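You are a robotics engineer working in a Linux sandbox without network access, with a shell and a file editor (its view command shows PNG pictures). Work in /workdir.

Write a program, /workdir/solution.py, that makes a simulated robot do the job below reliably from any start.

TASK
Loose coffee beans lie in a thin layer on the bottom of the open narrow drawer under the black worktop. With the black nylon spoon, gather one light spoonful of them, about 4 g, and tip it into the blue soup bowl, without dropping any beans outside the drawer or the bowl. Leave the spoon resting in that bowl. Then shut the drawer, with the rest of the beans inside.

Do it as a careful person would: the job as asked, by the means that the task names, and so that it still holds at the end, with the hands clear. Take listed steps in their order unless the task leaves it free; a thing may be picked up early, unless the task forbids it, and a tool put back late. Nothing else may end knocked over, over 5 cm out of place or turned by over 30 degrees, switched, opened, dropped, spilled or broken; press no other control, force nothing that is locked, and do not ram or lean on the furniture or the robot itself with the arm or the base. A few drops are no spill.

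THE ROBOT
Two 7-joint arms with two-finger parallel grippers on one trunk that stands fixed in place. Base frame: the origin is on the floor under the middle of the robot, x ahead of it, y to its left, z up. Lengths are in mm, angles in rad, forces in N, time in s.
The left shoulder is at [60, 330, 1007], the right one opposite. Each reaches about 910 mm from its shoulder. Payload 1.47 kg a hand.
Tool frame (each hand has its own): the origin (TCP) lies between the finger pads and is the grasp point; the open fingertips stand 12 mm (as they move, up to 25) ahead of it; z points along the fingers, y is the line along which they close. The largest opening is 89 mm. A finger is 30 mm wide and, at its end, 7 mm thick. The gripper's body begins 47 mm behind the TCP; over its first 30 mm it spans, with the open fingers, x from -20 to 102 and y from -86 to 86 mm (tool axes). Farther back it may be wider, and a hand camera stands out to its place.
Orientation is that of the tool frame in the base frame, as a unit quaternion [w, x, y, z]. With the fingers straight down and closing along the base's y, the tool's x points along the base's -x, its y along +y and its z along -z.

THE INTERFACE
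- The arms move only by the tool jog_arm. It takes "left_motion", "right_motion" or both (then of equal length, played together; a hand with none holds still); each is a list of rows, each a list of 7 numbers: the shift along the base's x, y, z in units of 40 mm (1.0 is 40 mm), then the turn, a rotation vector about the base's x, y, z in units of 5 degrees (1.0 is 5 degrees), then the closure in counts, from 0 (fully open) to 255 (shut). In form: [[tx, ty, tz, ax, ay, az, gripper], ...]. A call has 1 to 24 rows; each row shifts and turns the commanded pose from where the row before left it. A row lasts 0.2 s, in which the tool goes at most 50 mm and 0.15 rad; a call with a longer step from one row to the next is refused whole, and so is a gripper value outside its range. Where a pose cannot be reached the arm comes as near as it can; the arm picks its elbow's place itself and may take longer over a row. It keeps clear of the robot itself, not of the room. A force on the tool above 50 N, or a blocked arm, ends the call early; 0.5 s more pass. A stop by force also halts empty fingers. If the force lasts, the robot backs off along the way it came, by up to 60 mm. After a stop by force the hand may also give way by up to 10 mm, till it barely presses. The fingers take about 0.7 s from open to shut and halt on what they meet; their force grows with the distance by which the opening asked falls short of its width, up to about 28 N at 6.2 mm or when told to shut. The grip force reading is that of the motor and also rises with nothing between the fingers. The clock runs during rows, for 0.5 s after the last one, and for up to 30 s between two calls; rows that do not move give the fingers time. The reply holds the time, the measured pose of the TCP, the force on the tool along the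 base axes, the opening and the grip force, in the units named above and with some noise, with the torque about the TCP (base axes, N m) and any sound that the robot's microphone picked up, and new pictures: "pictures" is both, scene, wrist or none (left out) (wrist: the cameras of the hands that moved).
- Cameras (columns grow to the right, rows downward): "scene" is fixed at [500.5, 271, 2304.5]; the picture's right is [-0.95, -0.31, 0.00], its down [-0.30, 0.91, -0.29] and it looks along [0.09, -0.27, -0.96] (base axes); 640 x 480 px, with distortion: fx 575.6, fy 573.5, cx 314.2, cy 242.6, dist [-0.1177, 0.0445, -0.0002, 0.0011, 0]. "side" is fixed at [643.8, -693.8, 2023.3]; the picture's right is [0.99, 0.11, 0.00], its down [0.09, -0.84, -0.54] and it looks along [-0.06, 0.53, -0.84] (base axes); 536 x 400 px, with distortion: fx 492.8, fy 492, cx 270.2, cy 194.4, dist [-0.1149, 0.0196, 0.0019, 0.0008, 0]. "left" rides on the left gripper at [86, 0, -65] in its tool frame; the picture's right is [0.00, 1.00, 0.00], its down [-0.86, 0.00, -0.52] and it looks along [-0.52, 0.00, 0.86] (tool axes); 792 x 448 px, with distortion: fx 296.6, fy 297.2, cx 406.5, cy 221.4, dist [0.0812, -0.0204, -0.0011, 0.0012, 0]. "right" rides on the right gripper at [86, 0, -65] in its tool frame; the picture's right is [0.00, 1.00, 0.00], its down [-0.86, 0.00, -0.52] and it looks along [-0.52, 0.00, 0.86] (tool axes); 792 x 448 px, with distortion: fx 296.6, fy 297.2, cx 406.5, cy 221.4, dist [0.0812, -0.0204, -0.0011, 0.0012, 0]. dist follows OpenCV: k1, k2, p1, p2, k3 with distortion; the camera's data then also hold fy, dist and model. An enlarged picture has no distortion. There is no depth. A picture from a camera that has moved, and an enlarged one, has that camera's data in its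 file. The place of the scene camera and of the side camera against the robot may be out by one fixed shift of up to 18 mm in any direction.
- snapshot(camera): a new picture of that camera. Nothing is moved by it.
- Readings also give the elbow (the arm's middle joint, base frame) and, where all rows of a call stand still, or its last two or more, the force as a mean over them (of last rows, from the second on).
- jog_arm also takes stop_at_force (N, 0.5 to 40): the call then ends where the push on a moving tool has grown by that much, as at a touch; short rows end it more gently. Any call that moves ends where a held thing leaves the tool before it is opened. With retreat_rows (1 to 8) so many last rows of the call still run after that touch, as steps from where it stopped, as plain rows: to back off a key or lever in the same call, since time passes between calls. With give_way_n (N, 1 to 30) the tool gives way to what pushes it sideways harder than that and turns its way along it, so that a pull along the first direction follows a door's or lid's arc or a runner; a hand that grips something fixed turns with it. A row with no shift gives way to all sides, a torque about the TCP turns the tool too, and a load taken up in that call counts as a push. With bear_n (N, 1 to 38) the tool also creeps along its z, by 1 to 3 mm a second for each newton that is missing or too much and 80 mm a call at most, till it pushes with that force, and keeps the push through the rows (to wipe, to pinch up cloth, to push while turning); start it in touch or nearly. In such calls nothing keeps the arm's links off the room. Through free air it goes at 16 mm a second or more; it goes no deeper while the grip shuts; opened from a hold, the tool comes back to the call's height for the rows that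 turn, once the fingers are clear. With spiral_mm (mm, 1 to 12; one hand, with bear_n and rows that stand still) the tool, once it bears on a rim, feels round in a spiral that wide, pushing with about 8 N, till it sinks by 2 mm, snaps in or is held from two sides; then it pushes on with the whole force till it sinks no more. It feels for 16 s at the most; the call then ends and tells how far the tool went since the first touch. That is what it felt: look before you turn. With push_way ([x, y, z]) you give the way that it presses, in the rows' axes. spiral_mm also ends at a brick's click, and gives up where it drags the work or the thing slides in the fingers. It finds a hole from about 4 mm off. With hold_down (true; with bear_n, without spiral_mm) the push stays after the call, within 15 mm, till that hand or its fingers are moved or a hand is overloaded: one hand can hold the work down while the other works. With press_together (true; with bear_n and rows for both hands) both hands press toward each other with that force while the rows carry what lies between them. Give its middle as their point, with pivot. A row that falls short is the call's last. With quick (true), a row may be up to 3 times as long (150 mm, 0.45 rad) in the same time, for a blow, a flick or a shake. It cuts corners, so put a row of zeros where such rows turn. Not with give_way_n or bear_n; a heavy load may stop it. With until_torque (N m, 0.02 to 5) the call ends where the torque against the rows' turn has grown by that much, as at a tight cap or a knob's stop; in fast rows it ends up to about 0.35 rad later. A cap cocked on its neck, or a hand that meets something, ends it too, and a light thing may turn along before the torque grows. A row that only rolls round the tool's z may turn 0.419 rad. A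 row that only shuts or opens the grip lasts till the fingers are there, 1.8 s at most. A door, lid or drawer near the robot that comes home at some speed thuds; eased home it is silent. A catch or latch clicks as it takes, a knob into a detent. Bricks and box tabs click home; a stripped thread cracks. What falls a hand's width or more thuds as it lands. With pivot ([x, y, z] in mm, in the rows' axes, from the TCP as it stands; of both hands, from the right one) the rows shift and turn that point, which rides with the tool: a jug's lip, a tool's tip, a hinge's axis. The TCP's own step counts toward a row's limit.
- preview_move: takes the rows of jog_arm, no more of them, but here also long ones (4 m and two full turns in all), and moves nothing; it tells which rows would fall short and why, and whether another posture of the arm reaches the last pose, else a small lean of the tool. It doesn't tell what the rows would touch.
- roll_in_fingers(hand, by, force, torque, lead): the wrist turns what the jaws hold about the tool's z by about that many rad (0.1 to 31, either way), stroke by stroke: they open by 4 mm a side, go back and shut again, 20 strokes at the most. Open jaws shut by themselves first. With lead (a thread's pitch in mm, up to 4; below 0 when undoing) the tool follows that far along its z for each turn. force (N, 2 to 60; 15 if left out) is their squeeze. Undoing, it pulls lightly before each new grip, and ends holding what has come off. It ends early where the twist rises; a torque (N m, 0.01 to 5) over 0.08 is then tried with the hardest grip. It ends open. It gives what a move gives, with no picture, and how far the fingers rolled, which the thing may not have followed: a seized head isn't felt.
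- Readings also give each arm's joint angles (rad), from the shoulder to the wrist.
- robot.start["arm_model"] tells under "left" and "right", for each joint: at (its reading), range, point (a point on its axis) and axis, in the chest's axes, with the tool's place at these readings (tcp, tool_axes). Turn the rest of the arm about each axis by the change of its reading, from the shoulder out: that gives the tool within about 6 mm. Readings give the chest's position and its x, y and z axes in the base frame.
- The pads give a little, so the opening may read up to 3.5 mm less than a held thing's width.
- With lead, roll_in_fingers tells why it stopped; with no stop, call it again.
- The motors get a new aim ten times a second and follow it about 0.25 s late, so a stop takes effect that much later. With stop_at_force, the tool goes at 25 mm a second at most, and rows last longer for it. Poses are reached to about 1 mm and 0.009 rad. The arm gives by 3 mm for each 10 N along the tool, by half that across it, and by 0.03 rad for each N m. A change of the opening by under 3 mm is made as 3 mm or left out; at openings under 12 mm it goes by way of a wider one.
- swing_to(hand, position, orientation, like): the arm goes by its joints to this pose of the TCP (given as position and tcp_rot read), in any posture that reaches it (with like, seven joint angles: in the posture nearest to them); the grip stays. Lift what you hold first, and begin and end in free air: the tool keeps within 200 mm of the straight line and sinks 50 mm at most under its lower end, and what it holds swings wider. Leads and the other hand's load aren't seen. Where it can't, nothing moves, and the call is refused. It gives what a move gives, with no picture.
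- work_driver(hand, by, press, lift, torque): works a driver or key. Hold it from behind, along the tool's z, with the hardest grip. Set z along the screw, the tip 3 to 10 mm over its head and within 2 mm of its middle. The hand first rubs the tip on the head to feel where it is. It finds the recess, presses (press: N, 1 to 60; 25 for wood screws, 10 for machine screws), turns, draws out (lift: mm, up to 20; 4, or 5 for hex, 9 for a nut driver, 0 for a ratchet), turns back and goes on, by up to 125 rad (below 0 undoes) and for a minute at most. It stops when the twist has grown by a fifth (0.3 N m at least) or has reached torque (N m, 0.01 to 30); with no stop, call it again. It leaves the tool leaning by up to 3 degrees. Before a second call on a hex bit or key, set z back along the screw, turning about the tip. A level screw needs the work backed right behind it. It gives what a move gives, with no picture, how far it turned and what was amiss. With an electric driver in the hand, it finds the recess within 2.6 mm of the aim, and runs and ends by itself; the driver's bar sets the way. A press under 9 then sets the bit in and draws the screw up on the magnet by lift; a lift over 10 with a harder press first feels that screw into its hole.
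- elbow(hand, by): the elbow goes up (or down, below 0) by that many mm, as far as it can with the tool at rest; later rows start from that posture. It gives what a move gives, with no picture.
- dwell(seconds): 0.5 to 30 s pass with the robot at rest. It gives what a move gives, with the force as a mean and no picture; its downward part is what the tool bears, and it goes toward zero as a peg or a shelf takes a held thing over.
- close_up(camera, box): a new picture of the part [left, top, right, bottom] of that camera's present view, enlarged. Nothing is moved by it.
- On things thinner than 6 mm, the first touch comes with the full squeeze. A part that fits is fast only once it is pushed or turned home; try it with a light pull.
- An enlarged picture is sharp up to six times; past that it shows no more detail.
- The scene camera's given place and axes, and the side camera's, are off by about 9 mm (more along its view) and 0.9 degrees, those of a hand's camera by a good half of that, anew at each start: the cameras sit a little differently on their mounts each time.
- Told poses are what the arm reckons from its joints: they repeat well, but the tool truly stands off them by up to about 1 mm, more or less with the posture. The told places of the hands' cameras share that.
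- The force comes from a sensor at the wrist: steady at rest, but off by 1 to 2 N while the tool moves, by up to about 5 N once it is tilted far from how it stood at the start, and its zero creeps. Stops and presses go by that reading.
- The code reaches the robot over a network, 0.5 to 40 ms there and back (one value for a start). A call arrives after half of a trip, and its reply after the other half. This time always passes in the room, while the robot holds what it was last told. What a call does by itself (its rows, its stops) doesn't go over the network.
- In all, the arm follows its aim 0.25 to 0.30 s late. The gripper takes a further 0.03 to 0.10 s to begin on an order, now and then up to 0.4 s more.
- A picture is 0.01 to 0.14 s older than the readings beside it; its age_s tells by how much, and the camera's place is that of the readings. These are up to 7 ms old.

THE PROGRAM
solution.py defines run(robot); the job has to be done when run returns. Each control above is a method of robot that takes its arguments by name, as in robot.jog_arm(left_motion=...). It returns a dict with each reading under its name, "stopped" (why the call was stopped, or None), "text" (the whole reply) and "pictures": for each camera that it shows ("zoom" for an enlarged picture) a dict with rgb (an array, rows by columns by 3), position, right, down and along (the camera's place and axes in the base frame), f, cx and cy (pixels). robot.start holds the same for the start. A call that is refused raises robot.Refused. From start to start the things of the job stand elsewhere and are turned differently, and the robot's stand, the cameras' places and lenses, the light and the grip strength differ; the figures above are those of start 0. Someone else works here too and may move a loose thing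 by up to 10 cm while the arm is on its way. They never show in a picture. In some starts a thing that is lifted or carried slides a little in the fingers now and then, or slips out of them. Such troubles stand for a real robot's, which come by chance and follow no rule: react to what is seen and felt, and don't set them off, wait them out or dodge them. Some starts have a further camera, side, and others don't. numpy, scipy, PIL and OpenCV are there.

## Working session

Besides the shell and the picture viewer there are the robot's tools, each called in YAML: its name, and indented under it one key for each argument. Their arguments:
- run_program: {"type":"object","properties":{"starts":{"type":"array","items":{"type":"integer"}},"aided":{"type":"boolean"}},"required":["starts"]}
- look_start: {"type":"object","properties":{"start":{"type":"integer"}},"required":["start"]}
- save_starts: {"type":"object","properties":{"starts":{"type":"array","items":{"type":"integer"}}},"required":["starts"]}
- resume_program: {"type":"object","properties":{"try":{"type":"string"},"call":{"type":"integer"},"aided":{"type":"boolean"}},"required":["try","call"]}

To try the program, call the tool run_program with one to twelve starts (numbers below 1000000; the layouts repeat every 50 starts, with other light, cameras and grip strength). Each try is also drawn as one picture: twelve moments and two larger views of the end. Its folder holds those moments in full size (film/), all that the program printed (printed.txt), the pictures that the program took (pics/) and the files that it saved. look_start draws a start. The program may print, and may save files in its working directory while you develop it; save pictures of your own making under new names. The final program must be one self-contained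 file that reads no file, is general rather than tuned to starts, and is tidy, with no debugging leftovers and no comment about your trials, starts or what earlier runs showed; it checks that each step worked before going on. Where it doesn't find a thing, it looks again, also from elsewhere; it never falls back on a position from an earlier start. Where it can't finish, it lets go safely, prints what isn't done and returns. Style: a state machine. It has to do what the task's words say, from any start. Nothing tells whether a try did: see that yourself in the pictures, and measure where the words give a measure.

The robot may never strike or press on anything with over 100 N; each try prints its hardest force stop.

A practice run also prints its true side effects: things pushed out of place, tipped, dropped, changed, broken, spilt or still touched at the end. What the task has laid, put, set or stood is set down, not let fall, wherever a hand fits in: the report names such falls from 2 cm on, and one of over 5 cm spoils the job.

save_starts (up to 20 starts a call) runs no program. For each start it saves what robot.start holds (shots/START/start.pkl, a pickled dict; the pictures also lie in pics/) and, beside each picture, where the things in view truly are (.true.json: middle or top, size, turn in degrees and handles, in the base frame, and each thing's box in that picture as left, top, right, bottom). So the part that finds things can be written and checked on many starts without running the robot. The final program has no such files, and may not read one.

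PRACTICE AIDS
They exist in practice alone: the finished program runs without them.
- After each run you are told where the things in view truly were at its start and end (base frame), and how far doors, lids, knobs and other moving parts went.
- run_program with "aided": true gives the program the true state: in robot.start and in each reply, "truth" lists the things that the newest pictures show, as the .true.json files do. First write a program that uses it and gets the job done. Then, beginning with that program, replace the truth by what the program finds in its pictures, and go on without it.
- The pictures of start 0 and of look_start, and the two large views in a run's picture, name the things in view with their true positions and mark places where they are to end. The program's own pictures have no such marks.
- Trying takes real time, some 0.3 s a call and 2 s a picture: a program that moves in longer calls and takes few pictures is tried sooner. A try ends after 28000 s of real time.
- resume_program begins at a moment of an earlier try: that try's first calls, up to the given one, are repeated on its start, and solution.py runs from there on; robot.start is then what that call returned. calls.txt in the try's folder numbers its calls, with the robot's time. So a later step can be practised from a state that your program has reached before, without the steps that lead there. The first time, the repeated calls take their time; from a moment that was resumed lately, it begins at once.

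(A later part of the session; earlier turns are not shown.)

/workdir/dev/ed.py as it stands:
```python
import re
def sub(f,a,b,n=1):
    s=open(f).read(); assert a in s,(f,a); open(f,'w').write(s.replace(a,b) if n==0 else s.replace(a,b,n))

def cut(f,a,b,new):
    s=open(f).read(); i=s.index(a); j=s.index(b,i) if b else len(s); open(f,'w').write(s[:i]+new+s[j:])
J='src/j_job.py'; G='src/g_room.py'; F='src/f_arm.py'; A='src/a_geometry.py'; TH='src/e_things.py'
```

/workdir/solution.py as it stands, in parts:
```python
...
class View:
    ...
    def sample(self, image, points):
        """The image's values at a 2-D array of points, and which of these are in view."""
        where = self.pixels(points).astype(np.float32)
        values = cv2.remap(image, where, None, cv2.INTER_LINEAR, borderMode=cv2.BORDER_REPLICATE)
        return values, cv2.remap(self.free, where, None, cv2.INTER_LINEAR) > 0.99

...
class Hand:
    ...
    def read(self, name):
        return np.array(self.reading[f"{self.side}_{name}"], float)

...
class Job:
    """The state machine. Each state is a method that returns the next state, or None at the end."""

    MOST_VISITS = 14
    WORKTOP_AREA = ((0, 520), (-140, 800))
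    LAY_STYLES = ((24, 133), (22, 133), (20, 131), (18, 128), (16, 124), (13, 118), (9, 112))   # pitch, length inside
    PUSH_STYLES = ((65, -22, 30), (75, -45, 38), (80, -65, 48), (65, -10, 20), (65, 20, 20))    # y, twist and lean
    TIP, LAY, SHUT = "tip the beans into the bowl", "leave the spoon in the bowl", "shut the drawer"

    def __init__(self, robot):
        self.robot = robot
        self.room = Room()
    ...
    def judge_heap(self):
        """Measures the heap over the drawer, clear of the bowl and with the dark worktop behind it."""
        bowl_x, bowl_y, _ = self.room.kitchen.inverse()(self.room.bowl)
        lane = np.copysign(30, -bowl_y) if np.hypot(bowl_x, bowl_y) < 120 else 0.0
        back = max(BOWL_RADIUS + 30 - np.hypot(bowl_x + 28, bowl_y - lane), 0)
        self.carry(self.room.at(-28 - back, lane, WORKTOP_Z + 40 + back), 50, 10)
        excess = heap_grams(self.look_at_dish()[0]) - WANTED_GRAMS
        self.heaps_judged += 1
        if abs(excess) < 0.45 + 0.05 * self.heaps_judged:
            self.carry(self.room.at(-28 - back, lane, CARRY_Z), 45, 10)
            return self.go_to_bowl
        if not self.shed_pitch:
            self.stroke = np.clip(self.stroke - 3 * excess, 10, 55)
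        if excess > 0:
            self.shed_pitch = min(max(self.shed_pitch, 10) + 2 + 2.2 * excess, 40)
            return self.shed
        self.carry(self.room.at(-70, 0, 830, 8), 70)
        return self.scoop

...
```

resume_program:
  try: "049_start512338"
  call: 158

```text
start 512338: the program ran to its end; ended at 337 s after 0 calls; force stops 0; side effects: spilled 4 ml or g; pan spoon is still touched; something was spilt; picture: runs/052_start512338/film.png
truly, at the start (base frame, mm): nylon spoon middle [691.0, -54.0, 919.0], turned -11.0 degrees; narrow cabinet drawer middle [393.0, -237.0, 767.0], slid to 420.0 (shut 0.0, open 430.0); soup bowl middle [749.0, -353.0, 943.0], turned -19.0 degrees
truly, at the end (base frame, mm): nylon spoon middle [470.0, -248.0, 957.0], turned -95.0 degrees; narrow cabinet drawer middle [393.0, -237.0, 767.0], slid to 420.0 (shut 0.0, open 430.0); soup bowl middle [708.0, -314.0, 943.0], turned -21.0 degrees; dishwasher start button middle [590.0, -47.0, 805.0], slid to -0.0 (shut 0.0, open 2.0); dishwasher dry button middle [594.0, -13.0, 805.0], slid to -0.0 (shut 0.0, open 2.0); dishwasher cycle button middle [597.0, 17.0, 812.0], slid to -0.0 (shut 0.0, open 2.0); front left burner knob middle [510.0, -591.0, 842.0], turned to 0.0 degrees (shut 0.0, open 200.0)
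truly, parts that move: narrow cabinet drawer slides from 0 (shut) to 430 (open) mm: 420 at the start, 420 to 420 on the way, 420 at the end; dishwasher start button slides from 0 (shut) to 2 (open) mm: -0 at the start, -0 to -0 on the way, -0 at the end; dishwasher dry button slides from 0 (shut) to 2 (open) mm: -0 at the start, -0 to -0 on the way, -0 at the end; dishwasher cycle button slides from 0 (shut) to 2 (open) mm: -0 at the start, -0 to -0 on the way, -0 at the end; front left burner knob turns from 0 (shut) to 200 (open) degrees: 0 at the start, 0 to 0 on the way, 0 at the end; foil box lid turns from 0 (shut) to 130 (open) degrees: 58 at the start, 58 to 58 on the way, 58 at the end; sign slider slides from 0 (shut) to 88 (open) mm: -0 at the start, -0 to -0 on the way, -0 at the end; back left burner knob turns from 0 (shut) to 200 (open) degrees: 0 at the start, 0 to 0 on the way, 0 at the end
```

resume_program:
  try: "049_start47"
  call: 42

```text
start 47: the program ran to its end; ended at 77 s after 0 calls; force stops 0; side effects: spilled 4 ml or g; pan spoon is still touched; something was spilt; picture: runs/053_start47/film.png
truly, at the start (base frame, mm): nylon spoon middle [743.0, 239.0, 919.0], turned -154.0 degrees; narrow cabinet drawer middle [432.0, -143.0, 767.0], slid to 420.0 (shut 0.0, open 430.0); soup bowl middle [736.0, -212.0, 943.0], turned 120.0 degrees
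truly, at the end (base frame, mm): nylon spoon middle [511.0, -118.0, 958.0], turned -93.0 degrees; narrow cabinet drawer middle [432.0, -143.0, 767.0], slid to 420.0 (shut 0.0, open 430.0); soup bowl middle [736.0, -212.0, 943.0], turned 120.0 degrees; dishwasher start button middle [618.0, 57.0, 805.0], slid to -0.0 (shut 0.0, open 2.0); dishwasher dry button middle [620.0, 91.0, 805.0], slid to -0.0 (shut 0.0, open 2.0); dishwasher cycle button middle [621.0, 121.0, 812.0], slid to -0.0 (shut 0.0, open 2.0); front left burner knob middle [569.0, -491.0, 842.0], turned to 0.0 degrees (shut 0.0, open 200.0)
truly, parts that move: narrow cabinet drawer slides from 0 (shut) to 430 (open) mm: 420 at the start, 420 to 420 on the way, 420 at the end; dishwasher start button slides from 0 (shut) to 2 (open) mm: -0 at the start, -0 to -0 on the way, -0 at the end; dishwasher dry button slides from 0 (shut) to 2 (open) mm: -0 at the start, -0 to -0 on the way, -0 at the end; dishwasher cycle button slides from 0 (shut) to 2 (open) mm: -0 at the start, -0 to -0 on the way, -0 at the end; front left burner knob turns from 0 (shut) to 200 (open) degrees: 0 at the start, 0 to 0 on the way, 0 at the end; foil box lid turns from 0 (shut) to 130 (open) degrees: 58 at the start, 58 to 58 on the way, 58 at the end; sign slider slides from 0 (shut) to 88 (open) mm: -0 at the start, -0 to -0 on the way, -0 at the end; back left burner knob turns from 0 (shut) to 200 (open) degrees: 0 at the start, 0 to 0 on the way, 0 at the end
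```

resume_program:
  try: "049_start49"
  call: 80

```text
start 49: the program ran to its end; ended at 159 s after 0 calls; force stops 0; side effects: spilled 4 ml or g; pan spoon is still touched; something was spilt; picture: runs/054_start49/film.png
truly, at the start (base frame, mm): nylon spoon middle [681.0, 213.0, 919.0], turned 126.0 degrees; narrow cabinet drawer middle [404.0, -239.0, 767.0], slid to 420.0 (shut 0.0, open 430.0); soup bowl middle [665.0, -201.0, 943.0], turned -90.0 degrees; dishwasher cycle button middle [559.0, 47.0, 812.0], slid to -0.0 (shut 0.0, open 2.0); dishwasher dry button middle [561.0, 17.0, 805.0], slid to -0.0 (shut 0.0, open 2.0); dishwasher start button middle [564.0, -17.0, 805.0], slid to -0.0 (shut 0.0, open 2.0)
truly, at the end (base frame, mm): nylon spoon middle [474.0, -263.0, 970.0], turned -86.0 degrees; narrow cabinet drawer middle [404.0, -239.0, 767.0], slid to 420.0 (shut 0.0, open 430.0); soup bowl middle [665.0, -201.0, 943.0], turned -90.0 degrees; dishwasher start button middle [564.0, -17.0, 805.0], slid to -0.0 (shut 0.0, open 2.0); dishwasher dry button middle [561.0, 17.0, 805.0], slid to -0.0 (shut 0.0, open 2.0); front left burner knob middle [583.0, -567.0, 842.0], turned to 0.0 degrees (shut 0.0, open 200.0); dishwasher cycle button middle [559.0, 47.0, 812.0], slid to -0.0 (shut 0.0, open 2.0); back left burner knob middle [588.0, -644.0, 842.0], turned to 0.0 degrees (shut 0.0, open 200.0)
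truly, parts that move: narrow cabinet drawer slides from 0 (shut) to 430 (open) mm: 420 at the start, 420 to 420 on the way, 420 at the end; dishwasher cycle button slides from 0 (shut) to 2 (open) mm: -0 at the start, -0 to -0 on the way, -0 at the end; dishwasher dry button slides from 0 (shut) to 2 (open) mm: -0 at the start, -0 to -0 on the way, -0 at the end; dishwasher start button slides from 0 (shut) to 2 (open) mm: -0 at the start, -0 to -0 on the way, -0 at the end; front left burner knob turns from 0 (shut) to 200 (open) degrees: 0 at the start, 0 to 0 on the way, 0 at the end; foil box lid turns from 0 (shut) to 130 (open) degrees: 58 at the start, 58 to 58 on the way, 58 at the end; sign slider slides from 0 (shut) to 88 (open) mm: -0 at the start, -0 to -0 on the way, -0 at the end; back left burner knob turns from 0 (shut) to 200 (open) degrees: 0 at the start, 0 to 0 on the way, 0 at the end
```

```bash
cd /workdir && python3 dev/build.py && cmp solution.py dev/final_049.py && echo restored
```

```text
1533 lines
restored
```

```bash
cd /workdir && python3 - <<'E'
exec(open('dev/ed.py').read())
sub(J,"MOST_VISITS = 14","MOST_VISITS = 24")
sub(J,"if abs(excess) < 0.45 + 0.05 * self.heaps_judged:","if abs(excess) < min(0.45 + 0.05 * self.heaps_judged, 1.0):")
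E
python3 dev/build.py; cp solution.py dev/final_v6.py; rm -rf dev/src_v6; cp -r src dev/src_v6; diff dev/final_049.py solution.py; grep -n "#" solution.py | grep -iv "# ----" | cut -c1-150 | grep -i "start\|trial\|run\|debug"; python3 -c "
import random; random.seed(20270104); s=random.sample(range(2000,1000000),12); print(s,[x%50 for x in s])"
```

```text
1533 lines
928c928
<     MOST_VISITS = 14
---
>     MOST_VISITS = 24
1337c1337
<         if abs(excess) < 0.45 + 0.05 * self.heaps_judged:
---
>         if abs(excess) < min(0.45 + 0.05 * self.heaps_judged, 1.0):
45:CARRY_PITCH = 4.0           # beans run off the dish's rear when it leans back
[730876, 79964, 586385, 495111, 216265, 814443, 376139, 78319, 609238, 763454, 412101, 808378] [26, 14, 35, 11, 15, 43, 39, 19, 38, 4, 1, 28]
```

```bash
cd /workdir && cmp solution.py dev/final_v6.py && echo same && wc -l solution.py && python3 -c "import ast;ast.parse(open('solution.py').read())" && ls runs | tail -5
```

```text
same
1533 solution.py
050_start263914
051_start140769
052_start512338
053_start47
054_start49
```

run_program:
  starts: [730876,79964,586385,495111,216265,814443,376139,78319,609238,763454,412101,808378]

```text
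start 730876: the program ran to its end; ended at 246 s after 120 calls; force stops 0; side effects: none; picture: runs/055_start730876/film.png
truly, at the start (base frame, mm): nylon spoon middle [818.0, 178.0, 919.0], turned 8.0 degrees; narrow cabinet drawer middle [404.0, -194.0, 767.0], slid to 420.0 (shut 0.0, open 430.0); soup bowl middle [694.0, -37.0, 943.0], turned 35.0 degrees
truly, at the end (base frame, mm): nylon spoon middle [653.0, -12.0, 964.0], turned -120.0 degrees; narrow cabinet drawer middle [824.0, -172.0, 767.0], slid to -0.0 (shut 0.0, open 430.0); soup bowl middle [694.0, -37.0, 943.0], turned 35.0 degrees; dishwasher start button middle [568.0, 26.0, 805.0], slid to -0.0 (shut 0.0, open 2.0); dishwasher dry button middle [566.0, 60.0, 805.0], slid to -0.0 (shut 0.0, open 2.0); dishwasher cycle button middle [564.0, 90.0, 812.0], slid to -0.0 (shut 0.0, open 2.0); front left burner knob middle [577.0, -525.0, 842.0], turned to 0.0 degrees (shut 0.0, open 200.0); sign slider middle [551.0, 229.0, 599.0], slid to -0.0 (shut 0.0, open 88.0)
truly, parts that move: narrow cabinet drawer slides from 0 (shut) to 430 (open) mm: 420 at the start, -0 to 420 on the way, -0 at the end; dishwasher cycle button slides from 0 (shut) to 2 (open) mm: -0 at the start, -0 to -0 on the way, -0 at the end; dishwasher dry button slides from 0 (shut) to 2 (open) mm: -0 at the start, -0 to -0 on the way, -0 at the end; dishwasher start button slides from 0 (shut) to 2 (open) mm: -0 at the start, -0 to -0 on the way, -0 at the end; front left burner knob turns from 0 (shut) to 200 (open) degrees: 0 at the start, 0 to 0 on the way, 0 at the end; foil box lid turns from 0 (shut) to 130 (open) degrees: 58 at the start, 58 to 58 on the way, 58 at the end; sign slider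 slides from 0 (shut) to 88 (open) mm: -0 at the start, -0 to -0 on the way, -0 at the end; back left burner knob turns from 0 (shut) to 200 (open) degrees: 0 at the start, 0 to 0 on the way, 0 at the end

start 79964: the program ran to its end; ended at 191 s after 94 calls; force stops 0; side effects: none; picture: runs/055_start79964/film.png
truly, at the start (base frame, mm): nylon spoon middle [821.0, 264.0, 919.0], turned 179.0 degrees; narrow cabinet drawer middle [391.0, -155.0, 767.0], slid to 420.0 (shut 0.0, open 430.0); soup bowl middle [792.0, -58.0, 943.0], turned -54.0 degrees
truly, at the end (base frame, mm): nylon spoon middle [752.0, -35.0, 962.0], turned -115.0 degrees; narrow cabinet drawer middle [810.0, -184.0, 767.0], slid to -0.0 (shut 0.0, open 430.0); soup bowl middle [792.0, -58.0, 943.0], turned -54.0 degrees; front left burner knob middle [522.0, -504.0, 842.0], turned to 0.0 degrees (shut 0.0, open 200.0); sign slider middle [588.0, 247.0, 599.0], slid to -0.0 (shut 0.0, open 88.0)
truly, parts that move: narrow cabinet drawer slides from 0 (shut) to 430 (open) mm: 420 at the start, -0 to 420 on the way, -0 at the end; front left burner knob turns from 0 (shut) to 200 (open) degrees: 0 at the start, 0 to 0 on the way, 0 at the end; dishwasher cycle button slides from 0 (shut) to 2 (open) mm: -0 at the start, -0 to -0 on the way, -0 at the end; dishwasher dry button slides from 0 (shut) to 2 (open) mm: -0 at the start, -0 to -0 on the way, -0 at the end; dishwasher start button slides from 0 (shut) to 2 (open) mm: -0 at the start, -0 to -0 on the way, -0 at the end; foil box lid turns from 0 (shut) to 130 (open) degrees: 58 at the start, 58 to 58 on the way, 58 at the end; sign slider slides from 0 (shut) to 88 (open) mm: -0 at the start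, -0 to -0 on the way, -0 at the end; back left burner knob turns from 0 (shut) to 200 (open) degrees: 0 at the start, 0 to 0 on the way, 0 at the end

start 586385: the program ran to its end; ended at 255 s after 118 calls; force stops 0; side effects: none; picture: runs/055_start586385/film.png
truly, at the start (base frame, mm): nylon spoon middle [875.0, 362.0, 919.0], turned 21.0 degrees; narrow cabinet drawer middle [414.0, -145.0, 767.0], slid to 420.0 (shut 0.0, open 430.0); soup bowl middle [766.0, 36.0, 943.0], turned 9.0 degrees
truly, at the end (base frame, mm): nylon spoon middle [721.0, 54.0, 964.0], turned -115.0 degrees; narrow cabinet drawer middle [833.0, -119.0, 767.0], slid to -0.0 (shut 0.0, open 430.0); soup bowl middle [766.0, 36.0, 943.0], turned 9.0 degrees; dishwasher start button middle [575.0, 76.0, 805.0], slid to -0.0 (shut 0.0, open 2.0); dishwasher dry button middle [573.0, 110.0, 805.0], slid to -0.0 (shut 0.0, open 2.0); dishwasher cycle button middle [571.0, 140.0, 812.0], slid to -0.0 (shut 0.0, open 2.0); front left burner knob middle [589.0, -474.0, 842.0], turned to 0.0 degrees (shut 0.0, open 200.0); sign slider middle [557.0, 279.0, 599.0], slid to -0.0 (shut 0.0, open 88.0)
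truly, parts that move: narrow cabinet drawer slides from 0 (shut) to 430 (open) mm: 420 at the start, -0 to 420 on the way, -0 at the end; dishwasher cycle button slides from 0 (shut) to 2 (open) mm: -0 at the start, -0 to -0 on the way, -0 at the end; dishwasher dry button slides from 0 (shut) to 2 (open) mm: -0 at the start, -0 to -0 on the way, -0 at the end; dishwasher start button slides from 0 (shut) to 2 (open) mm: -0 at the start, -0 to -0 on the way, -0 at the end; front left burner knob turns from 0 (shut) to 200 (open) degrees: 0 at the start, 0 to 0 on the way, 0 at the end; foil box lid turns from 0 (shut) to 130 (open) degrees: 58 at the start, 58 to 58 on the way, 58 at the end; sign slider slides from 0 (shut) to 88 (open) mm: -0 at the start, -0 to -0 on the way, -0 at the end; back left burner knob turns from 0 (shut) to 200 (open) degrees: 0 at the start, 0 to 0 on the way, 0 at the end

start 495111: the program ran to its end; ended at 158 s after 80 calls; force stops 0; side effects: none; picture: runs/055_start495111/film.png
truly, at the start (base frame, mm): nylon spoon middle [688.0, 131.0, 919.0], turned -173.0 degrees; narrow cabinet drawer middle [419.0, -128.0, 767.0], slid to 420.0 (shut 0.0, open 430.0); soup bowl middle [715.0, -181.0, 943.0], turned -163.0 degrees
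truly, at the end (base frame, mm): nylon spoon middle [677.0, -152.0, 963.0], turned -132.0 degrees; narrow cabinet drawer middle [839.0, -118.0, 767.0], slid to -0.0 (shut 0.0, open 430.0); soup bowl middle [715.0, -181.0, 943.0], turned -163.0 degrees; dishwasher start button middle [589.0, 87.0, 805.0], slid to -0.0 (shut 0.0, open 2.0); dishwasher dry button middle [588.0, 121.0, 805.0], slid to -0.0 (shut 0.0, open 2.0); dishwasher cycle button middle [587.0, 151.0, 812.0], slid to -0.0 (shut 0.0, open 2.0); front left burner knob middle [583.0, -464.0, 842.0], turned to 0.0 degrees (shut 0.0, open 200.0); sign slider middle [578.0, 290.0, 599.0], slid to -0.0 (shut 0.0, open 88.0)
truly, parts that move: narrow cabinet drawer slides from 0 (shut) to 430 (open) mm: 420 at the start, -0 to 420 on the way, -0 at the end; front left burner knob turns from 0 (shut) to 200 (open) degrees: 0 at the start, 0 to 0 on the way, 0 at the end; dishwasher start button slides from 0 (shut) to 2 (open) mm: -0 at the start, -0 to -0 on the way, -0 at the end; dishwasher dry button slides from 0 (shut) to 2 (open) mm: -0 at the start, -0 to -0 on the way, -0 at the end; dishwasher cycle button slides from 0 (shut) to 2 (open) mm: -0 at the start, -0 to -0 on the way, -0 at the end; foil box lid turns from 0 (shut) to 130 (open) degrees: 58 at the start, 58 to 58 on the way, 58 at the end; sign slider slides from 0 (shut) to 88 (open) mm: -0 at the start, -0 to -0 on the way, -0 at the end; back left burner knob turns from 0 (shut) to 200 (open) degrees: 0 at the start, 0 to 0 on the way, 0 at the end

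start 216265: the program ran to its end; ended at 147 s after 76 calls; force stops 0; side effects: none; picture: runs/055_start216265/film.png
truly, at the start (base frame, mm): nylon spoon middle [905.0, 200.0, 919.0], turned -110.0 degrees; narrow cabinet drawer middle [408.0, -252.0, 767.0], slid to 420.0 (shut 0.0, open 430.0); soup bowl middle [729.0, -150.0, 943.0], turned -64.0 degrees
truly, at the end (base frame, mm): nylon spoon middle [690.0, -122.0, 964.0], turned -125.0 degrees; narrow cabinet drawer middle [826.0, -213.0, 767.0], slid to -0.0 (shut 0.0, open 430.0); soup bowl middle [729.0, -150.0, 943.0], turned -64.0 degrees; dishwasher start button middle [563.0, -26.0, 805.0], slid to -0.0 (shut 0.0, open 2.0); dishwasher cycle button middle [557.0, 38.0, 812.0], slid to -0.0 (shut 0.0, open 2.0); front left burner knob middle [594.0, -576.0, 842.0], turned to 0.0 degrees (shut 0.0, open 200.0); sign slider middle [538.0, 176.0, 599.0], slid to -0.0 (shut 0.0, open 88.0)
truly, parts that move: narrow cabinet drawer slides from 0 (shut) to 430 (open) mm: 420 at the start, -0 to 420 on the way, -0 at the end; dishwasher cycle button slides from 0 (shut) to 2 (open) mm: -0 at the start, -0 to -0 on the way, -0 at the end; dishwasher dry button slides from 0 (shut) to 2 (open) mm: -0 at the start, -0 to -0 on the way, -0 at the end; dishwasher start button slides from 0 (shut) to 2 (open) mm: -0 at the start, -0 to -0 on the way, -0 at the end; front left burner knob turns from 0 (shut) to 200 (open) degrees: 0 at the start, 0 to 0 on the way, 0 at the end; foil box lid turns from 0 (shut) to 130 (open) degrees: 58 at the start, 58 to 58 on the way, 58 at the end; back left burner knob turns from 0 (shut) to 200 (open) degrees: 0 at the start, 0 to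 0 on the way, 0 at the end; sign slider slides from 0 (shut) to 88 (open) mm: -0 at the start, -0 to -0 on the way, -0 at the end

start 814443: the program ran to its end; ended at 189 s after 95 calls; force stops 0; side effects: none; picture: runs/055_start814443/film.png
truly, at the start (base frame, mm): nylon spoon middle [617.0, 352.0, 919.0], turned 160.0 degrees; narrow cabinet drawer middle [587.0, -98.0, 767.0], slid to 420.0 (shut 0.0, open 430.0); soup bowl middle [739.0, 239.0, 943.0], turned 132.0 degrees
truly, at the end (base frame, mm): nylon spoon middle [691.0, 246.0, 964.0], turned -97.0 degrees; narrow cabinet drawer middle [913.0, 167.0, 767.0], slid to -0.0 (shut 0.0, open 430.0); soup bowl middle [739.0, 239.0, 943.0], turned 132.0 degrees; dishwasher start button middle [590.0, 175.0, 805.0], slid to -0.0 (shut 0.0, open 2.0); dishwasher dry button middle [568.0, 202.0, 805.0], slid to -0.0 (shut 0.0, open 2.0); dishwasher cycle button middle [549.0, 225.0, 812.0], slid to -0.0 (shut 0.0, open 2.0); front left burner knob middle [921.0, -264.0, 842.0], turned to 0.0 degrees (shut 0.0, open 200.0); sign slider middle [457.0, 330.0, 599.0], slid to -0.0 (shut 0.0, open 88.0)
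truly, parts that move: narrow cabinet drawer slides from 0 (shut) to 430 (open) mm: 420 at the start, -0 to 420 on the way, -0 at the end; dishwasher cycle button slides from 0 (shut) to 2 (open) mm: -0 at the start, -0 to -0 on the way, -0 at the end; dishwasher dry button slides from 0 (shut) to 2 (open) mm: -0 at the start, -0 to -0 on the way, -0 at the end; dishwasher start button slides from 0 (shut) to 2 (open) mm: -0 at the start, -0 to -0 on the way, -0 at the end; front left burner knob turns from 0 (shut) to 200 (open) degrees: 0 at the start, 0 to 0 on the way, 0 at the end; foil box lid turns from 0 (shut) to 130 (open) degrees: 58 at the start, 58 to 58 on the way, 58 at the end; sign slider slides from 0 (shut) to 88 (open) mm: -0 at the start, -0 to -0 on the way, -0 at the end; back left burner knob turns from 0 (shut) to 200 (open) degrees: 0 at the start, 0 to 0 on the way, 0 at the end

start 376139: the program ran to its end; ended at 229 s after 115 calls; force stops 0; side effects: none; picture: runs/055_start376139/film.png
truly, at the start (base frame, mm): nylon spoon middle [673.0, 266.0, 919.0], turned 28.0 degrees; narrow cabinet drawer middle [382.0, -214.0, 767.0], slid to 420.0 (shut 0.0, open 430.0); soup bowl middle [694.0, -71.0, 943.0], turned -99.0 degrees
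truly, at the end (base frame, mm): nylon spoon middle [652.0, -44.0, 964.0], turned -123.0 degrees; narrow cabinet drawer middle [801.0, -236.0, 767.0], slid to -0.0 (shut 0.0, open 430.0); soup bowl middle [694.0, -71.0, 943.0], turned -99.0 degrees; front left burner knob middle [519.0, -561.0, 842.0], turned to 0.0 degrees (shut 0.0, open 200.0); sign slider middle [572.0, 191.0, 599.0], slid to -0.0 (shut 0.0, open 88.0)
truly, parts that move: narrow cabinet drawer slides from 0 (shut) to 430 (open) mm: 420 at the start, -0 to 420 on the way, -0 at the end; dishwasher cycle button slides from 0 (shut) to 2 (open) mm: -0 at the start, -0 to -0 on the way, -0 at the end; dishwasher dry button slides from 0 (shut) to 2 (open) mm: -0 at the start, -0 to -0 on the way, -0 at the end; dishwasher start button slides from 0 (shut) to 2 (open) mm: -0 at the start, -0 to -0 on the way, -0 at the end; front left burner knob turns from 0 (shut) to 200 (open) degrees: 0 at the start, 0 to 0 on the way, 0 at the end; foil box lid turns from 0 (shut) to 130 (open) degrees: 58 at the start, 58 to 58 on the way, 58 at the end; sign slider slides from 0 (shut) to 88 (open) mm: -0 at the start, -0 to -0 on the way, -0 at the end; back left burner knob turns from 0 (shut) to 200 (open) degrees: 0 at the start, 0 to 0 on the way, 0 at the end

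start 78319: the program ran to its end; ended at 227 s after 115 calls; force stops 0; side effects: none; picture: runs/055_start78319/film.png
truly, at the start (base frame, mm): nylon spoon middle [696.0, 6.0, 919.0], turned 151.0 degrees; narrow cabinet drawer middle [388.0, -190.0, 767.0], slid to 420.0 (shut 0.0, open 430.0); soup bowl middle [707.0, -136.0, 943.0], turned -43.0 degrees; dishwasher cycle button middle [560.0, 86.0, 812.0], slid to -0.0 (shut 0.0, open 2.0); dishwasher dry button middle [560.0, 56.0, 805.0], slid to -0.0 (shut 0.0, open 2.0); dishwasher start button middle [561.0, 22.0, 805.0], slid to -0.0 (shut 0.0, open 2.0)
truly, at the end (base frame, mm): nylon spoon middle [668.0, -107.0, 964.0], turned -125.0 degrees; narrow cabinet drawer middle [808.0, -186.0, 767.0], slid to -0.0 (shut 0.0, open 430.0); soup bowl middle [707.0, -136.0, 943.0], turned -43.0 degrees; dishwasher start button middle [561.0, 22.0, 805.0], slid to -0.0 (shut 0.0, open 2.0); dishwasher dry button middle [560.0, 56.0, 805.0], slid to -0.0 (shut 0.0, open 2.0); dishwasher cycle button middle [560.0, 86.0, 812.0], slid to -0.0 (shut 0.0, open 2.0); front left burner knob middle [546.0, -528.0, 842.0], turned to 0.0 degrees (shut 0.0, open 200.0); sign slider middle [553.0, 226.0, 599.0], slid to -0.0 (shut 0.0, open 88.0)
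truly, parts that move: narrow cabinet drawer slides from 0 (shut) to 430 (open) mm: 420 at the start, -0 to 420 on the way, -0 at the end; dishwasher cycle button slides from 0 (shut) to 2 (open) mm: -0 at the start, -0 to -0 on the way, -0 at the end; dishwasher dry button slides from 0 (shut) to 2 (open) mm: -0 at the start, -0 to -0 on the way, -0 at the end; dishwasher start button slides from 0 (shut) to 2 (open) mm: -0 at the start, -0 to -0 on the way, -0 at the end; front left burner knob turns from 0 (shut) to 200 (open) degrees: 0 at the start, 0 to 0 on the way, 0 at the end; foil box lid turns from 0 (shut) to 130 (open) degrees: 58 at the start, 58 to 58 on the way, 58 at the end; sign slider slides from 0 (shut) to 88 (open) mm: -0 at the start, -0 to -0 on the way, -0 at the end; back left burner knob turns from 0 (shut) to 200 (open) degrees: 0 at the start, 0 to 0 on the way, 0 at the end

start 609238: the program ran to its end; ended at 256 s after 141 calls; force stops 0; side effects: none; picture: runs/055_start609238/film.png
truly, at the start (base frame, mm): nylon spoon middle [691.0, -54.0, 919.0], turned -11.0 degrees; narrow cabinet drawer middle [393.0, -237.0, 767.0], slid to 420.0 (shut 0.0, open 430.0); soup bowl middle [749.0, -353.0, 943.0], turned -19.0 degrees; front left burner knob middle [510.0, -591.0, 842.0], turned to 0.0 degrees (shut 0.0, open 200.0); back left burner knob middle [501.0, -668.0, 842.0], turned to 0.0 degrees (shut 0.0, open 200.0)
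truly, at the end (base frame, mm): nylon spoon middle [715.0, -317.0, 964.0], turned -127.0 degrees; narrow cabinet drawer middle [810.0, -283.0, 767.0], slid to -0.0 (shut 0.0, open 430.0); soup bowl middle [749.0, -353.0, 943.0], turned -23.0 degrees; dishwasher start button middle [590.0, -47.0, 805.0], slid to -0.0 (shut 0.0, open 2.0); dishwasher dry button middle [594.0, -13.0, 805.0], slid to -0.0 (shut 0.0, open 2.0); dishwasher cycle button middle [597.0, 17.0, 812.0], slid to -0.0 (shut 0.0, open 2.0); front left burner knob middle [510.0, -591.0, 842.0], turned to 0.0 degrees (shut 0.0, open 200.0); sign slider middle [607.0, 156.0, 599.0], slid to -0.0 (shut 0.0, open 88.0)
truly, parts that move: narrow cabinet drawer slides from 0 (shut) to 430 (open) mm: 420 at the start, -0 to 420 on the way, -0 at the end; front left burner knob turns from 0 (shut) to 200 (open) degrees: 0 at the start, 0 to 0 on the way, 0 at the end; back left burner knob turns from 0 (shut) to 200 (open) degrees: 0 at the start, 0 to 0 on the way, 0 at the end; dishwasher start button slides from 0 (shut) to 2 (open) mm: -0 at the start, -0 to -0 on the way, -0 at the end; dishwasher dry button slides from 0 (shut) to 2 (open) mm: -0 at the start, -0 to -0 on the way, -0 at the end; dishwasher cycle button slides from 0 (shut) to 2 (open) mm: -0 at the start, -0 to -0 on the way, -0 at the end; foil box lid turns from 0 (shut) to 130 (open) degrees: 58 at the start, 58 to 58 on the way, 58 at the end; sign slider slides from 0 (shut) to 88 (open) mm: -0 at the start, -0 to -0 on the way, -0 at the end

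start 763454: the program ran to its end; ended at 185 s after 91 calls; force stops 0; side effects: none; picture: runs/055_start763454/film.png
truly, at the start (base frame, mm): nylon spoon middle [890.0, 166.0, 919.0], turned 113.0 degrees; narrow cabinet drawer middle [503.0, -200.0, 767.0], slid to 420.0 (shut 0.0, open 430.0); soup bowl middle [801.0, -47.0, 943.0], turned -1.0 degrees
truly, at the end (base frame, mm): nylon spoon middle [757.0, -25.0, 964.0], turned -118.0 degrees; narrow cabinet drawer middle [920.0, -248.0, 767.0], slid to -0.0 (shut 0.0, open 430.0); soup bowl middle [801.0, -47.0, 943.0], turned -1.0 degrees; dishwasher start button middle [700.0, -11.0, 805.0], slid to -0.0 (shut 0.0, open 2.0); dishwasher dry button middle [704.0, 23.0, 805.0], slid to -0.0 (shut 0.0, open 2.0); dishwasher cycle button middle [708.0, 53.0, 812.0], slid to -0.0 (shut 0.0, open 2.0); front left burner knob middle [617.0, -555.0, 842.0], turned to 0.0 degrees (shut 0.0, open 200.0); sign slider middle [718.0, 192.0, 599.0], slid to -0.0 (shut 0.0, open 88.0)
truly, parts that move: narrow cabinet drawer slides from 0 (shut) to 430 (open) mm: 420 at the start, -0 to 420 on the way, -0 at the end; dishwasher cycle button slides from 0 (shut) to 2 (open) mm: -0 at the start, -0 to -0 on the way, -0 at the end; dishwasher dry button slides from 0 (shut) to 2 (open) mm: -0 at the start, -0 to -0 on the way, -0 at the end; dishwasher start button slides from 0 (shut) to 2 (open) mm: -0 at the start, -0 to -0 on the way, -0 at the end; front left burner knob turns from 0 (shut) to 200 (open) degrees: 0 at the start, 0 to 0 on the way, 0 at the end; sign slider slides from 0 (shut) to 88 (open) mm: -0 at the start, -0 to -0 on the way, -0 at the end; foil box lid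 turns from 0 (shut) to 130 (open) degrees: 58 at the start, 58 to 58 on the way, 58 at the end; narrow cabinet door turns from 0 (shut) to 100 (open) degrees: 0 at the start, 0 to 0 on the way, 0 at the end

start 412101: the program ran to its end; ended at 218 s after 108 calls; force stops 0; side effects: none; picture: runs/055_start412101/film.png
truly, at the start (base frame, mm): nylon spoon middle [749.0, 426.0, 919.0], turned 84.0 degrees; narrow cabinet drawer middle [433.0, -132.0, 767.0], slid to 420.0 (shut 0.0, open 430.0); soup bowl middle [724.0, 115.0, 943.0], turned 33.0 degrees
truly, at the end (base frame, mm): nylon spoon middle [681.0, 133.0, 963.0], turned -112.0 degrees; narrow cabinet drawer middle [852.0, -106.0, 767.0], slid to -0.0 (shut 0.0, open 430.0); soup bowl middle [724.0, 115.0, 943.0], turned 33.0 degrees; dishwasher start button middle [594.0, 89.0, 805.0], slid to -0.0 (shut 0.0, open 2.0); dishwasher dry button middle [592.0, 123.0, 805.0], slid to -0.0 (shut 0.0, open 2.0); dishwasher cycle button middle [590.0, 153.0, 812.0], slid to -0.0 (shut 0.0, open 2.0); front left burner knob middle [609.0, -461.0, 842.0], turned to 0.0 degrees (shut 0.0, open 200.0); sign slider middle [576.0, 292.0, 599.0], slid to -0.0 (shut 0.0, open 88.0)
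truly, parts that move: narrow cabinet drawer slides from 0 (shut) to 430 (open) mm: 420 at the start, -0 to 420 on the way, -0 at the end; dishwasher cycle button slides from 0 (shut) to 2 (open) mm: -0 at the start, -0 to -0 on the way, -0 at the end; dishwasher dry button slides from 0 (shut) to 2 (open) mm: -0 at the start, -0 to -0 on the way, -0 at the end; dishwasher start button slides from 0 (shut) to 2 (open) mm: -0 at the start, -0 to -0 on the way, -0 at the end; front left burner knob turns from 0 (shut) to 200 (open) degrees: 0 at the start, 0 to 0 on the way, 0 at the end; foil box lid turns from 0 (shut) to 130 (open) degrees: 58 at the start, 58 to 58 on the way, 58 at the end; sign slider slides from 0 (shut) to 88 (open) mm: -0 at the start, -0 to -0 on the way, -0 at the end; back left burner knob turns from 0 (shut) to 200 (open) degrees: 0 at the start, 0 to 0 on the way, 0 at the end

start 808378: the program ran to its end; ended at 188 s after 98 calls; force stops 0; side effects: none; picture: runs/055_start808378/film.png
truly, at the start (base frame, mm): nylon spoon middle [748.0, 231.0, 919.0], turned 161.0 degrees; narrow cabinet drawer middle [393.0, -223.0, 767.0], slid to 420.0 (shut 0.0, open 430.0); soup bowl middle [740.0, -83.0, 943.0], turned 172.0 degrees
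truly, at the end (base frame, mm): nylon spoon middle [699.0, -58.0, 962.0], turned -121.0 degrees; narrow cabinet drawer middle [813.0, -244.0, 767.0], slid to -0.0 (shut 0.0, open 430.0); soup bowl middle [740.0, -83.0, 943.0], turned 172.0 degrees; dishwasher start button middle [578.0, -22.0, 805.0], slid to -0.0 (shut 0.0, open 2.0); front left burner knob middle [532.0, -570.0, 842.0], turned to 0.0 degrees (shut 0.0, open 200.0); sign slider middle [582.0, 182.0, 599.0], slid to -0.0 (shut 0.0, open 88.0)
truly, parts that move: narrow cabinet drawer slides from 0 (shut) to 430 (open) mm: 420 at the start, -0 to 420 on the way, -0 at the end; dishwasher cycle button slides from 0 (shut) to 2 (open) mm: -0 at the start, -0 to -0 on the way, -0 at the end; dishwasher dry button slides from 0 (shut) to 2 (open) mm: -0 at the start, -0 to -0 on the way, -0 at the end; dishwasher start button slides from 0 (shut) to 2 (open) mm: -0 at the start, -0 to -0 on the way, -0 at the end; sign slider slides from 0 (shut) to 88 (open) mm: -0 at the start, -0 to -0 on the way, -0 at the end; front left burner knob turns from 0 (shut) to 200 (open) degrees: 0 at the start, 0 to 0 on the way, 0 at the end; back left burner knob turns from 0 (shut) to 200 (open) degrees: 0 at the start, 0 to 0 on the way, 0 at the end; foil box lid turns from 0 (shut) to 130 (open) degrees: 58 at the start, 58 to 58 on the way, 58 at the end
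```

```bash
cd /workdir && for d in runs/055_start*; do echo "== $d"; cat $d/printed.txt; done; cat dev/fin.py; python3 dev/fin.py runs/055_start*
```

```text
== runs/055_start216265
== runs/055_start376139
== runs/055_start412101
== runs/055_start495111
== runs/055_start586385
== runs/055_start609238
== runs/055_start730876
== runs/055_start763454
== runs/055_start78319
== runs/055_start79964
== runs/055_start808378
== runs/055_start814443
"""for final-build runs: heap over the bowl (last but one zoom), dish after tipping, bowl seen by the hand, end"""
import sys,glob,cv2,numpy as np,json
rows=[]
for d in sys.argv[1:]:
    z=sorted(glob.glob(d+'/pics/*_zoom.png'))
    if len(z)<3: continue
    h=sorted(glob.glob(d+'/pics/*_left.png')+glob.glob(d+'/pics/*_right.png'))[-1]
    def g(a): return (255*(a/255.)**0.65).astype(np.uint8)
    a=cv2.imread(z[-3]); H,W=a.shape[:2]; a=g(cv2.resize(a[:int(W*.3),int(W*.3):int(W*.7)],(300,225),interpolation=cv2.INTER_AREA))
    b=cv2.imread(h); blue=cv2.GaussianBlur(np.clip(b[...,0].astype(np.float32)-b[...,2],0,40)*(b[...,1]>1.15*b[...,2]+4),(0,0),35); y,x=np.unravel_index(blue.argmax(),blue.shape)
    b=cv2.resize(cv2.getRectSubPix(b,(300,225),(float(x),float(y+10))),(300,225))
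    t=np.hstack([a,b]); cv2.putText(t,d.split('start')[-1]+' zooms %d'%len(z),(3,14),0,.5,(0,255,255)); rows.append(t)
if len(rows)%2: rows.append(0*rows[0])
cv2.imwrite('/tmp/h.png',np.vstack([np.hstack(rows[i:i+2]) for i in range(0,len(rows),2)]))
```

View /tmp/h.png

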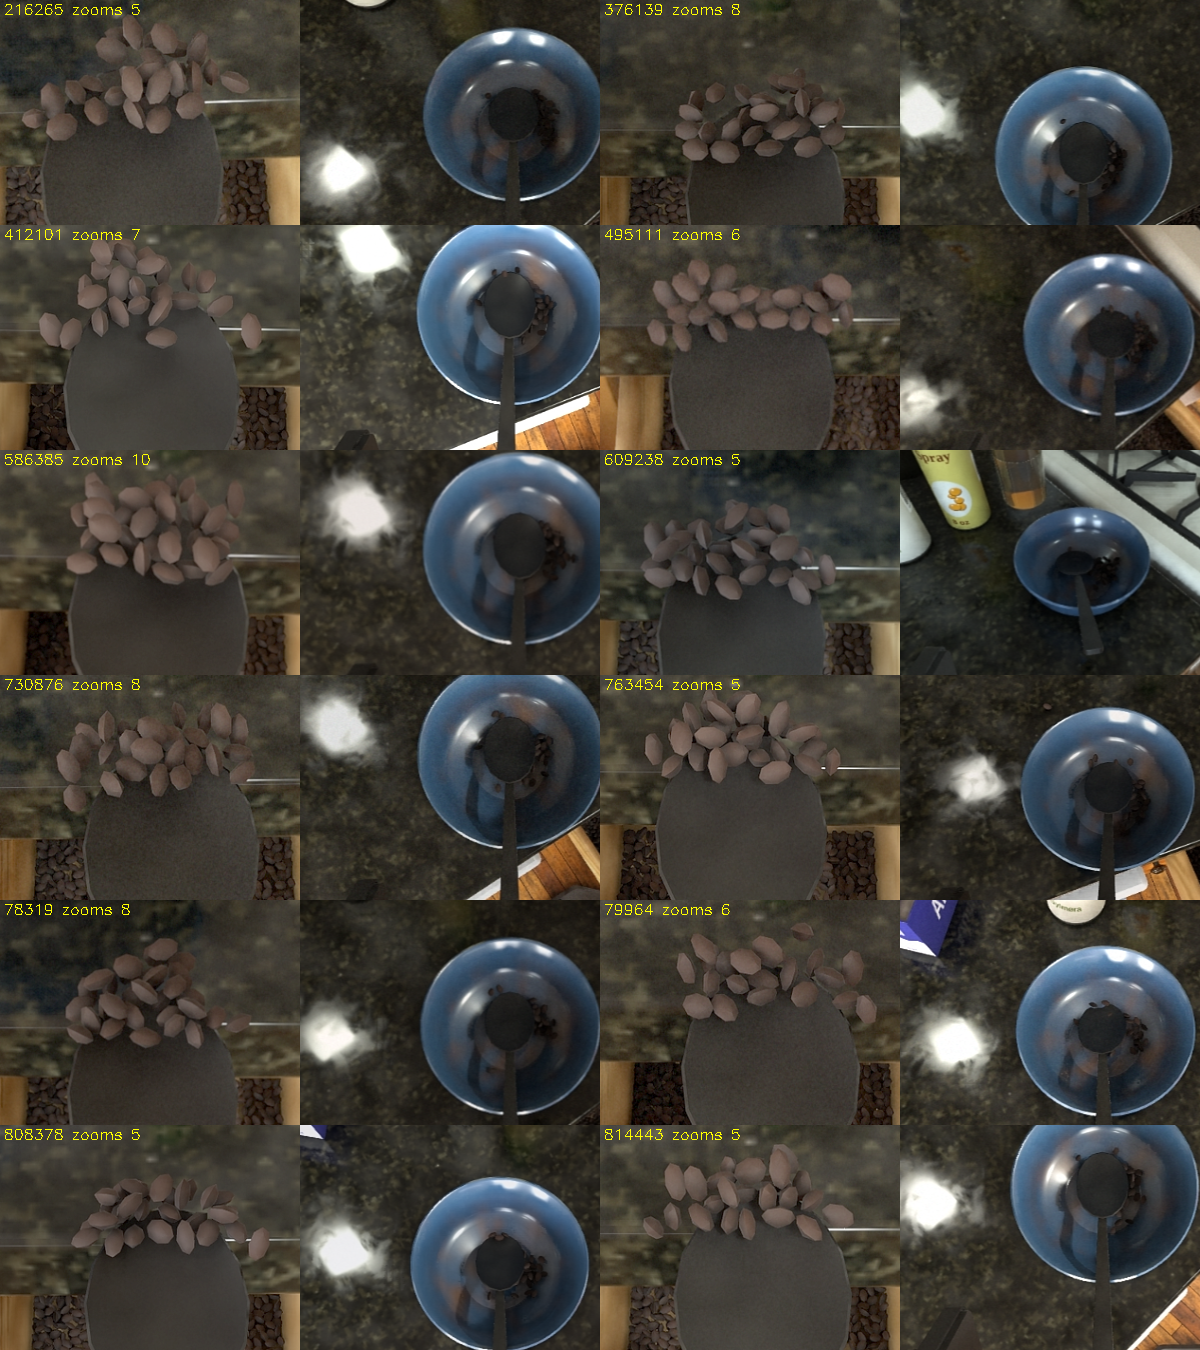

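```bash
cd /workdir && ls runs/055_start763454 runs/055_start763454/pics runs/055_start763454/film && cat runs/055_start763454/calls.txt | cut -c1-170
```

```text
runs/055_start763454:
calls.txt
film
film.png
pics
printed.txt
solution.py

runs/055_start763454/film:
00_0s.png
01_9s.png
02_25s.png
03_47s.png
04_60s.png
05_74s.png
06_95s.png
07_108s.png
08_122s.png
09_138s.png
10_169s.png
11_185s.png

runs/055_start763454/pics:
000_left.json
000_left.png
000_right.json
000_right.png
000_scene.json
000_scene.png
000_side.json
000_side.png
003_scene.json
003_scene.png
004_side.json
004_side.png
009_left.json
009_left.png
014_left.json
014_left.png
019_left.json
019_left.png
024_left.json
024_left.png
027_left.json
027_left.png
029_left.json
029_left.png
043_left.json
043_left.png
048_left.json
048_left.png
051_left.json
051_left.png
058_zoom.json
058_zoom.png
064_zoom.json
064_zoom.png
073_zoom.json
073_zoom.png
079_left.json
079_left.png
080_zoom.json
080_zoom.png
087_zoom.json
087_zoom.png
099_left.json
099_left.png
1 1.6 s swing_to
2 3.2 s swing_to
3 3.2 s snapshot
4 3.3 s snapshot
5 5.7 s swing_to
6 7.7 s swing_to
7 8.7 s dwell
8 8.8 s snapshot
9 11.0 s swing_to
10 13.9 s swing_to
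11 14.9 s dwell
12 15.0 s snapshot
13 18.0 s swing_to
14 20.1 s swing_to
15 21.2 s dwell
16 21.2 s snapshot
17 22.8 s swing_to
18 24.3 s swing_to
19 25.4 s dwell
20 25.4 s snapshot
21 39.3 s swing_to
22 39.3 s snapshot
23 41.5 s jog_arm
24 41.5 s snapshot
25 43.4 s jog_arm
26 46.8 s jog_arm
27 47.6 s jog_arm
28 54.8 s jog_arm
29 55.6 s jog_arm
30 57.2 s jog_arm
31 59.1 s jog_arm
32 60.5 s jog_arm
33 62.5 s swing_to
34 63.5 s dwell
35 63.5 s snapshot
36 68.8 s swing_to
37 70.6 s swing_to
38 72.3 s swing_to
39 72.3 s snapshot
40 74.5 s jog_arm
41 74.5 s snapshot
42 76.4 s jog_arm
43 79.5 s jog_arm
44 80.3 s jog_arm
45 82.9 s jog_arm
46 84.3 s jog_arm
47 84.4 s close_up
48 86.8 s jog_arm
49 91.4 s jog_arm
50 94.6 s jog_arm
51 94.6 s close_up
52 97.7 s jog_arm
53 97.8 s preview_move
54 100.4 s jog_arm
55 103.2 s jog_arm
56 108.0 s jog_arm
57 112.2 s jog_arm
58 112.2 s close_up
59 114.6 s jog_arm
60 118.4 s jog_arm
61 122.2 s jog_arm
62 122.3 s snapshot
63 122.3 s close_up
64 122.8 s preview_move
65 125.8 s jog_arm
66 125.8 s preview_move
67 129.6 s jog_arm
68 133.2 s jog_arm
69 133.2 s close_up
70 133.7 s preview_move
71 136.1 s jog_arm
72 138.1 s jog_arm
73 139.3 s jog_arm
74 140.9 s jog_arm
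75 142.7 s jog_arm
76 143.9 s jog_arm
77 145.5 s swing_to
78 146.5 s dwell
79 146.6 s snapshot
80 148.3 s swing_to
81 148.3 s preview_move
82 150.5 s jog_arm
83 152.3 s jog_arm
84 157.7 s jog_arm
85 163.3 s jog_arm
86 168.7 s jog_arm
87 171.5 s jog_arm
88 176.9 s jog_arm
89 181.2 s jog_arm
90 182.8 s jog_arm
91 184.8 s jog_arm
```

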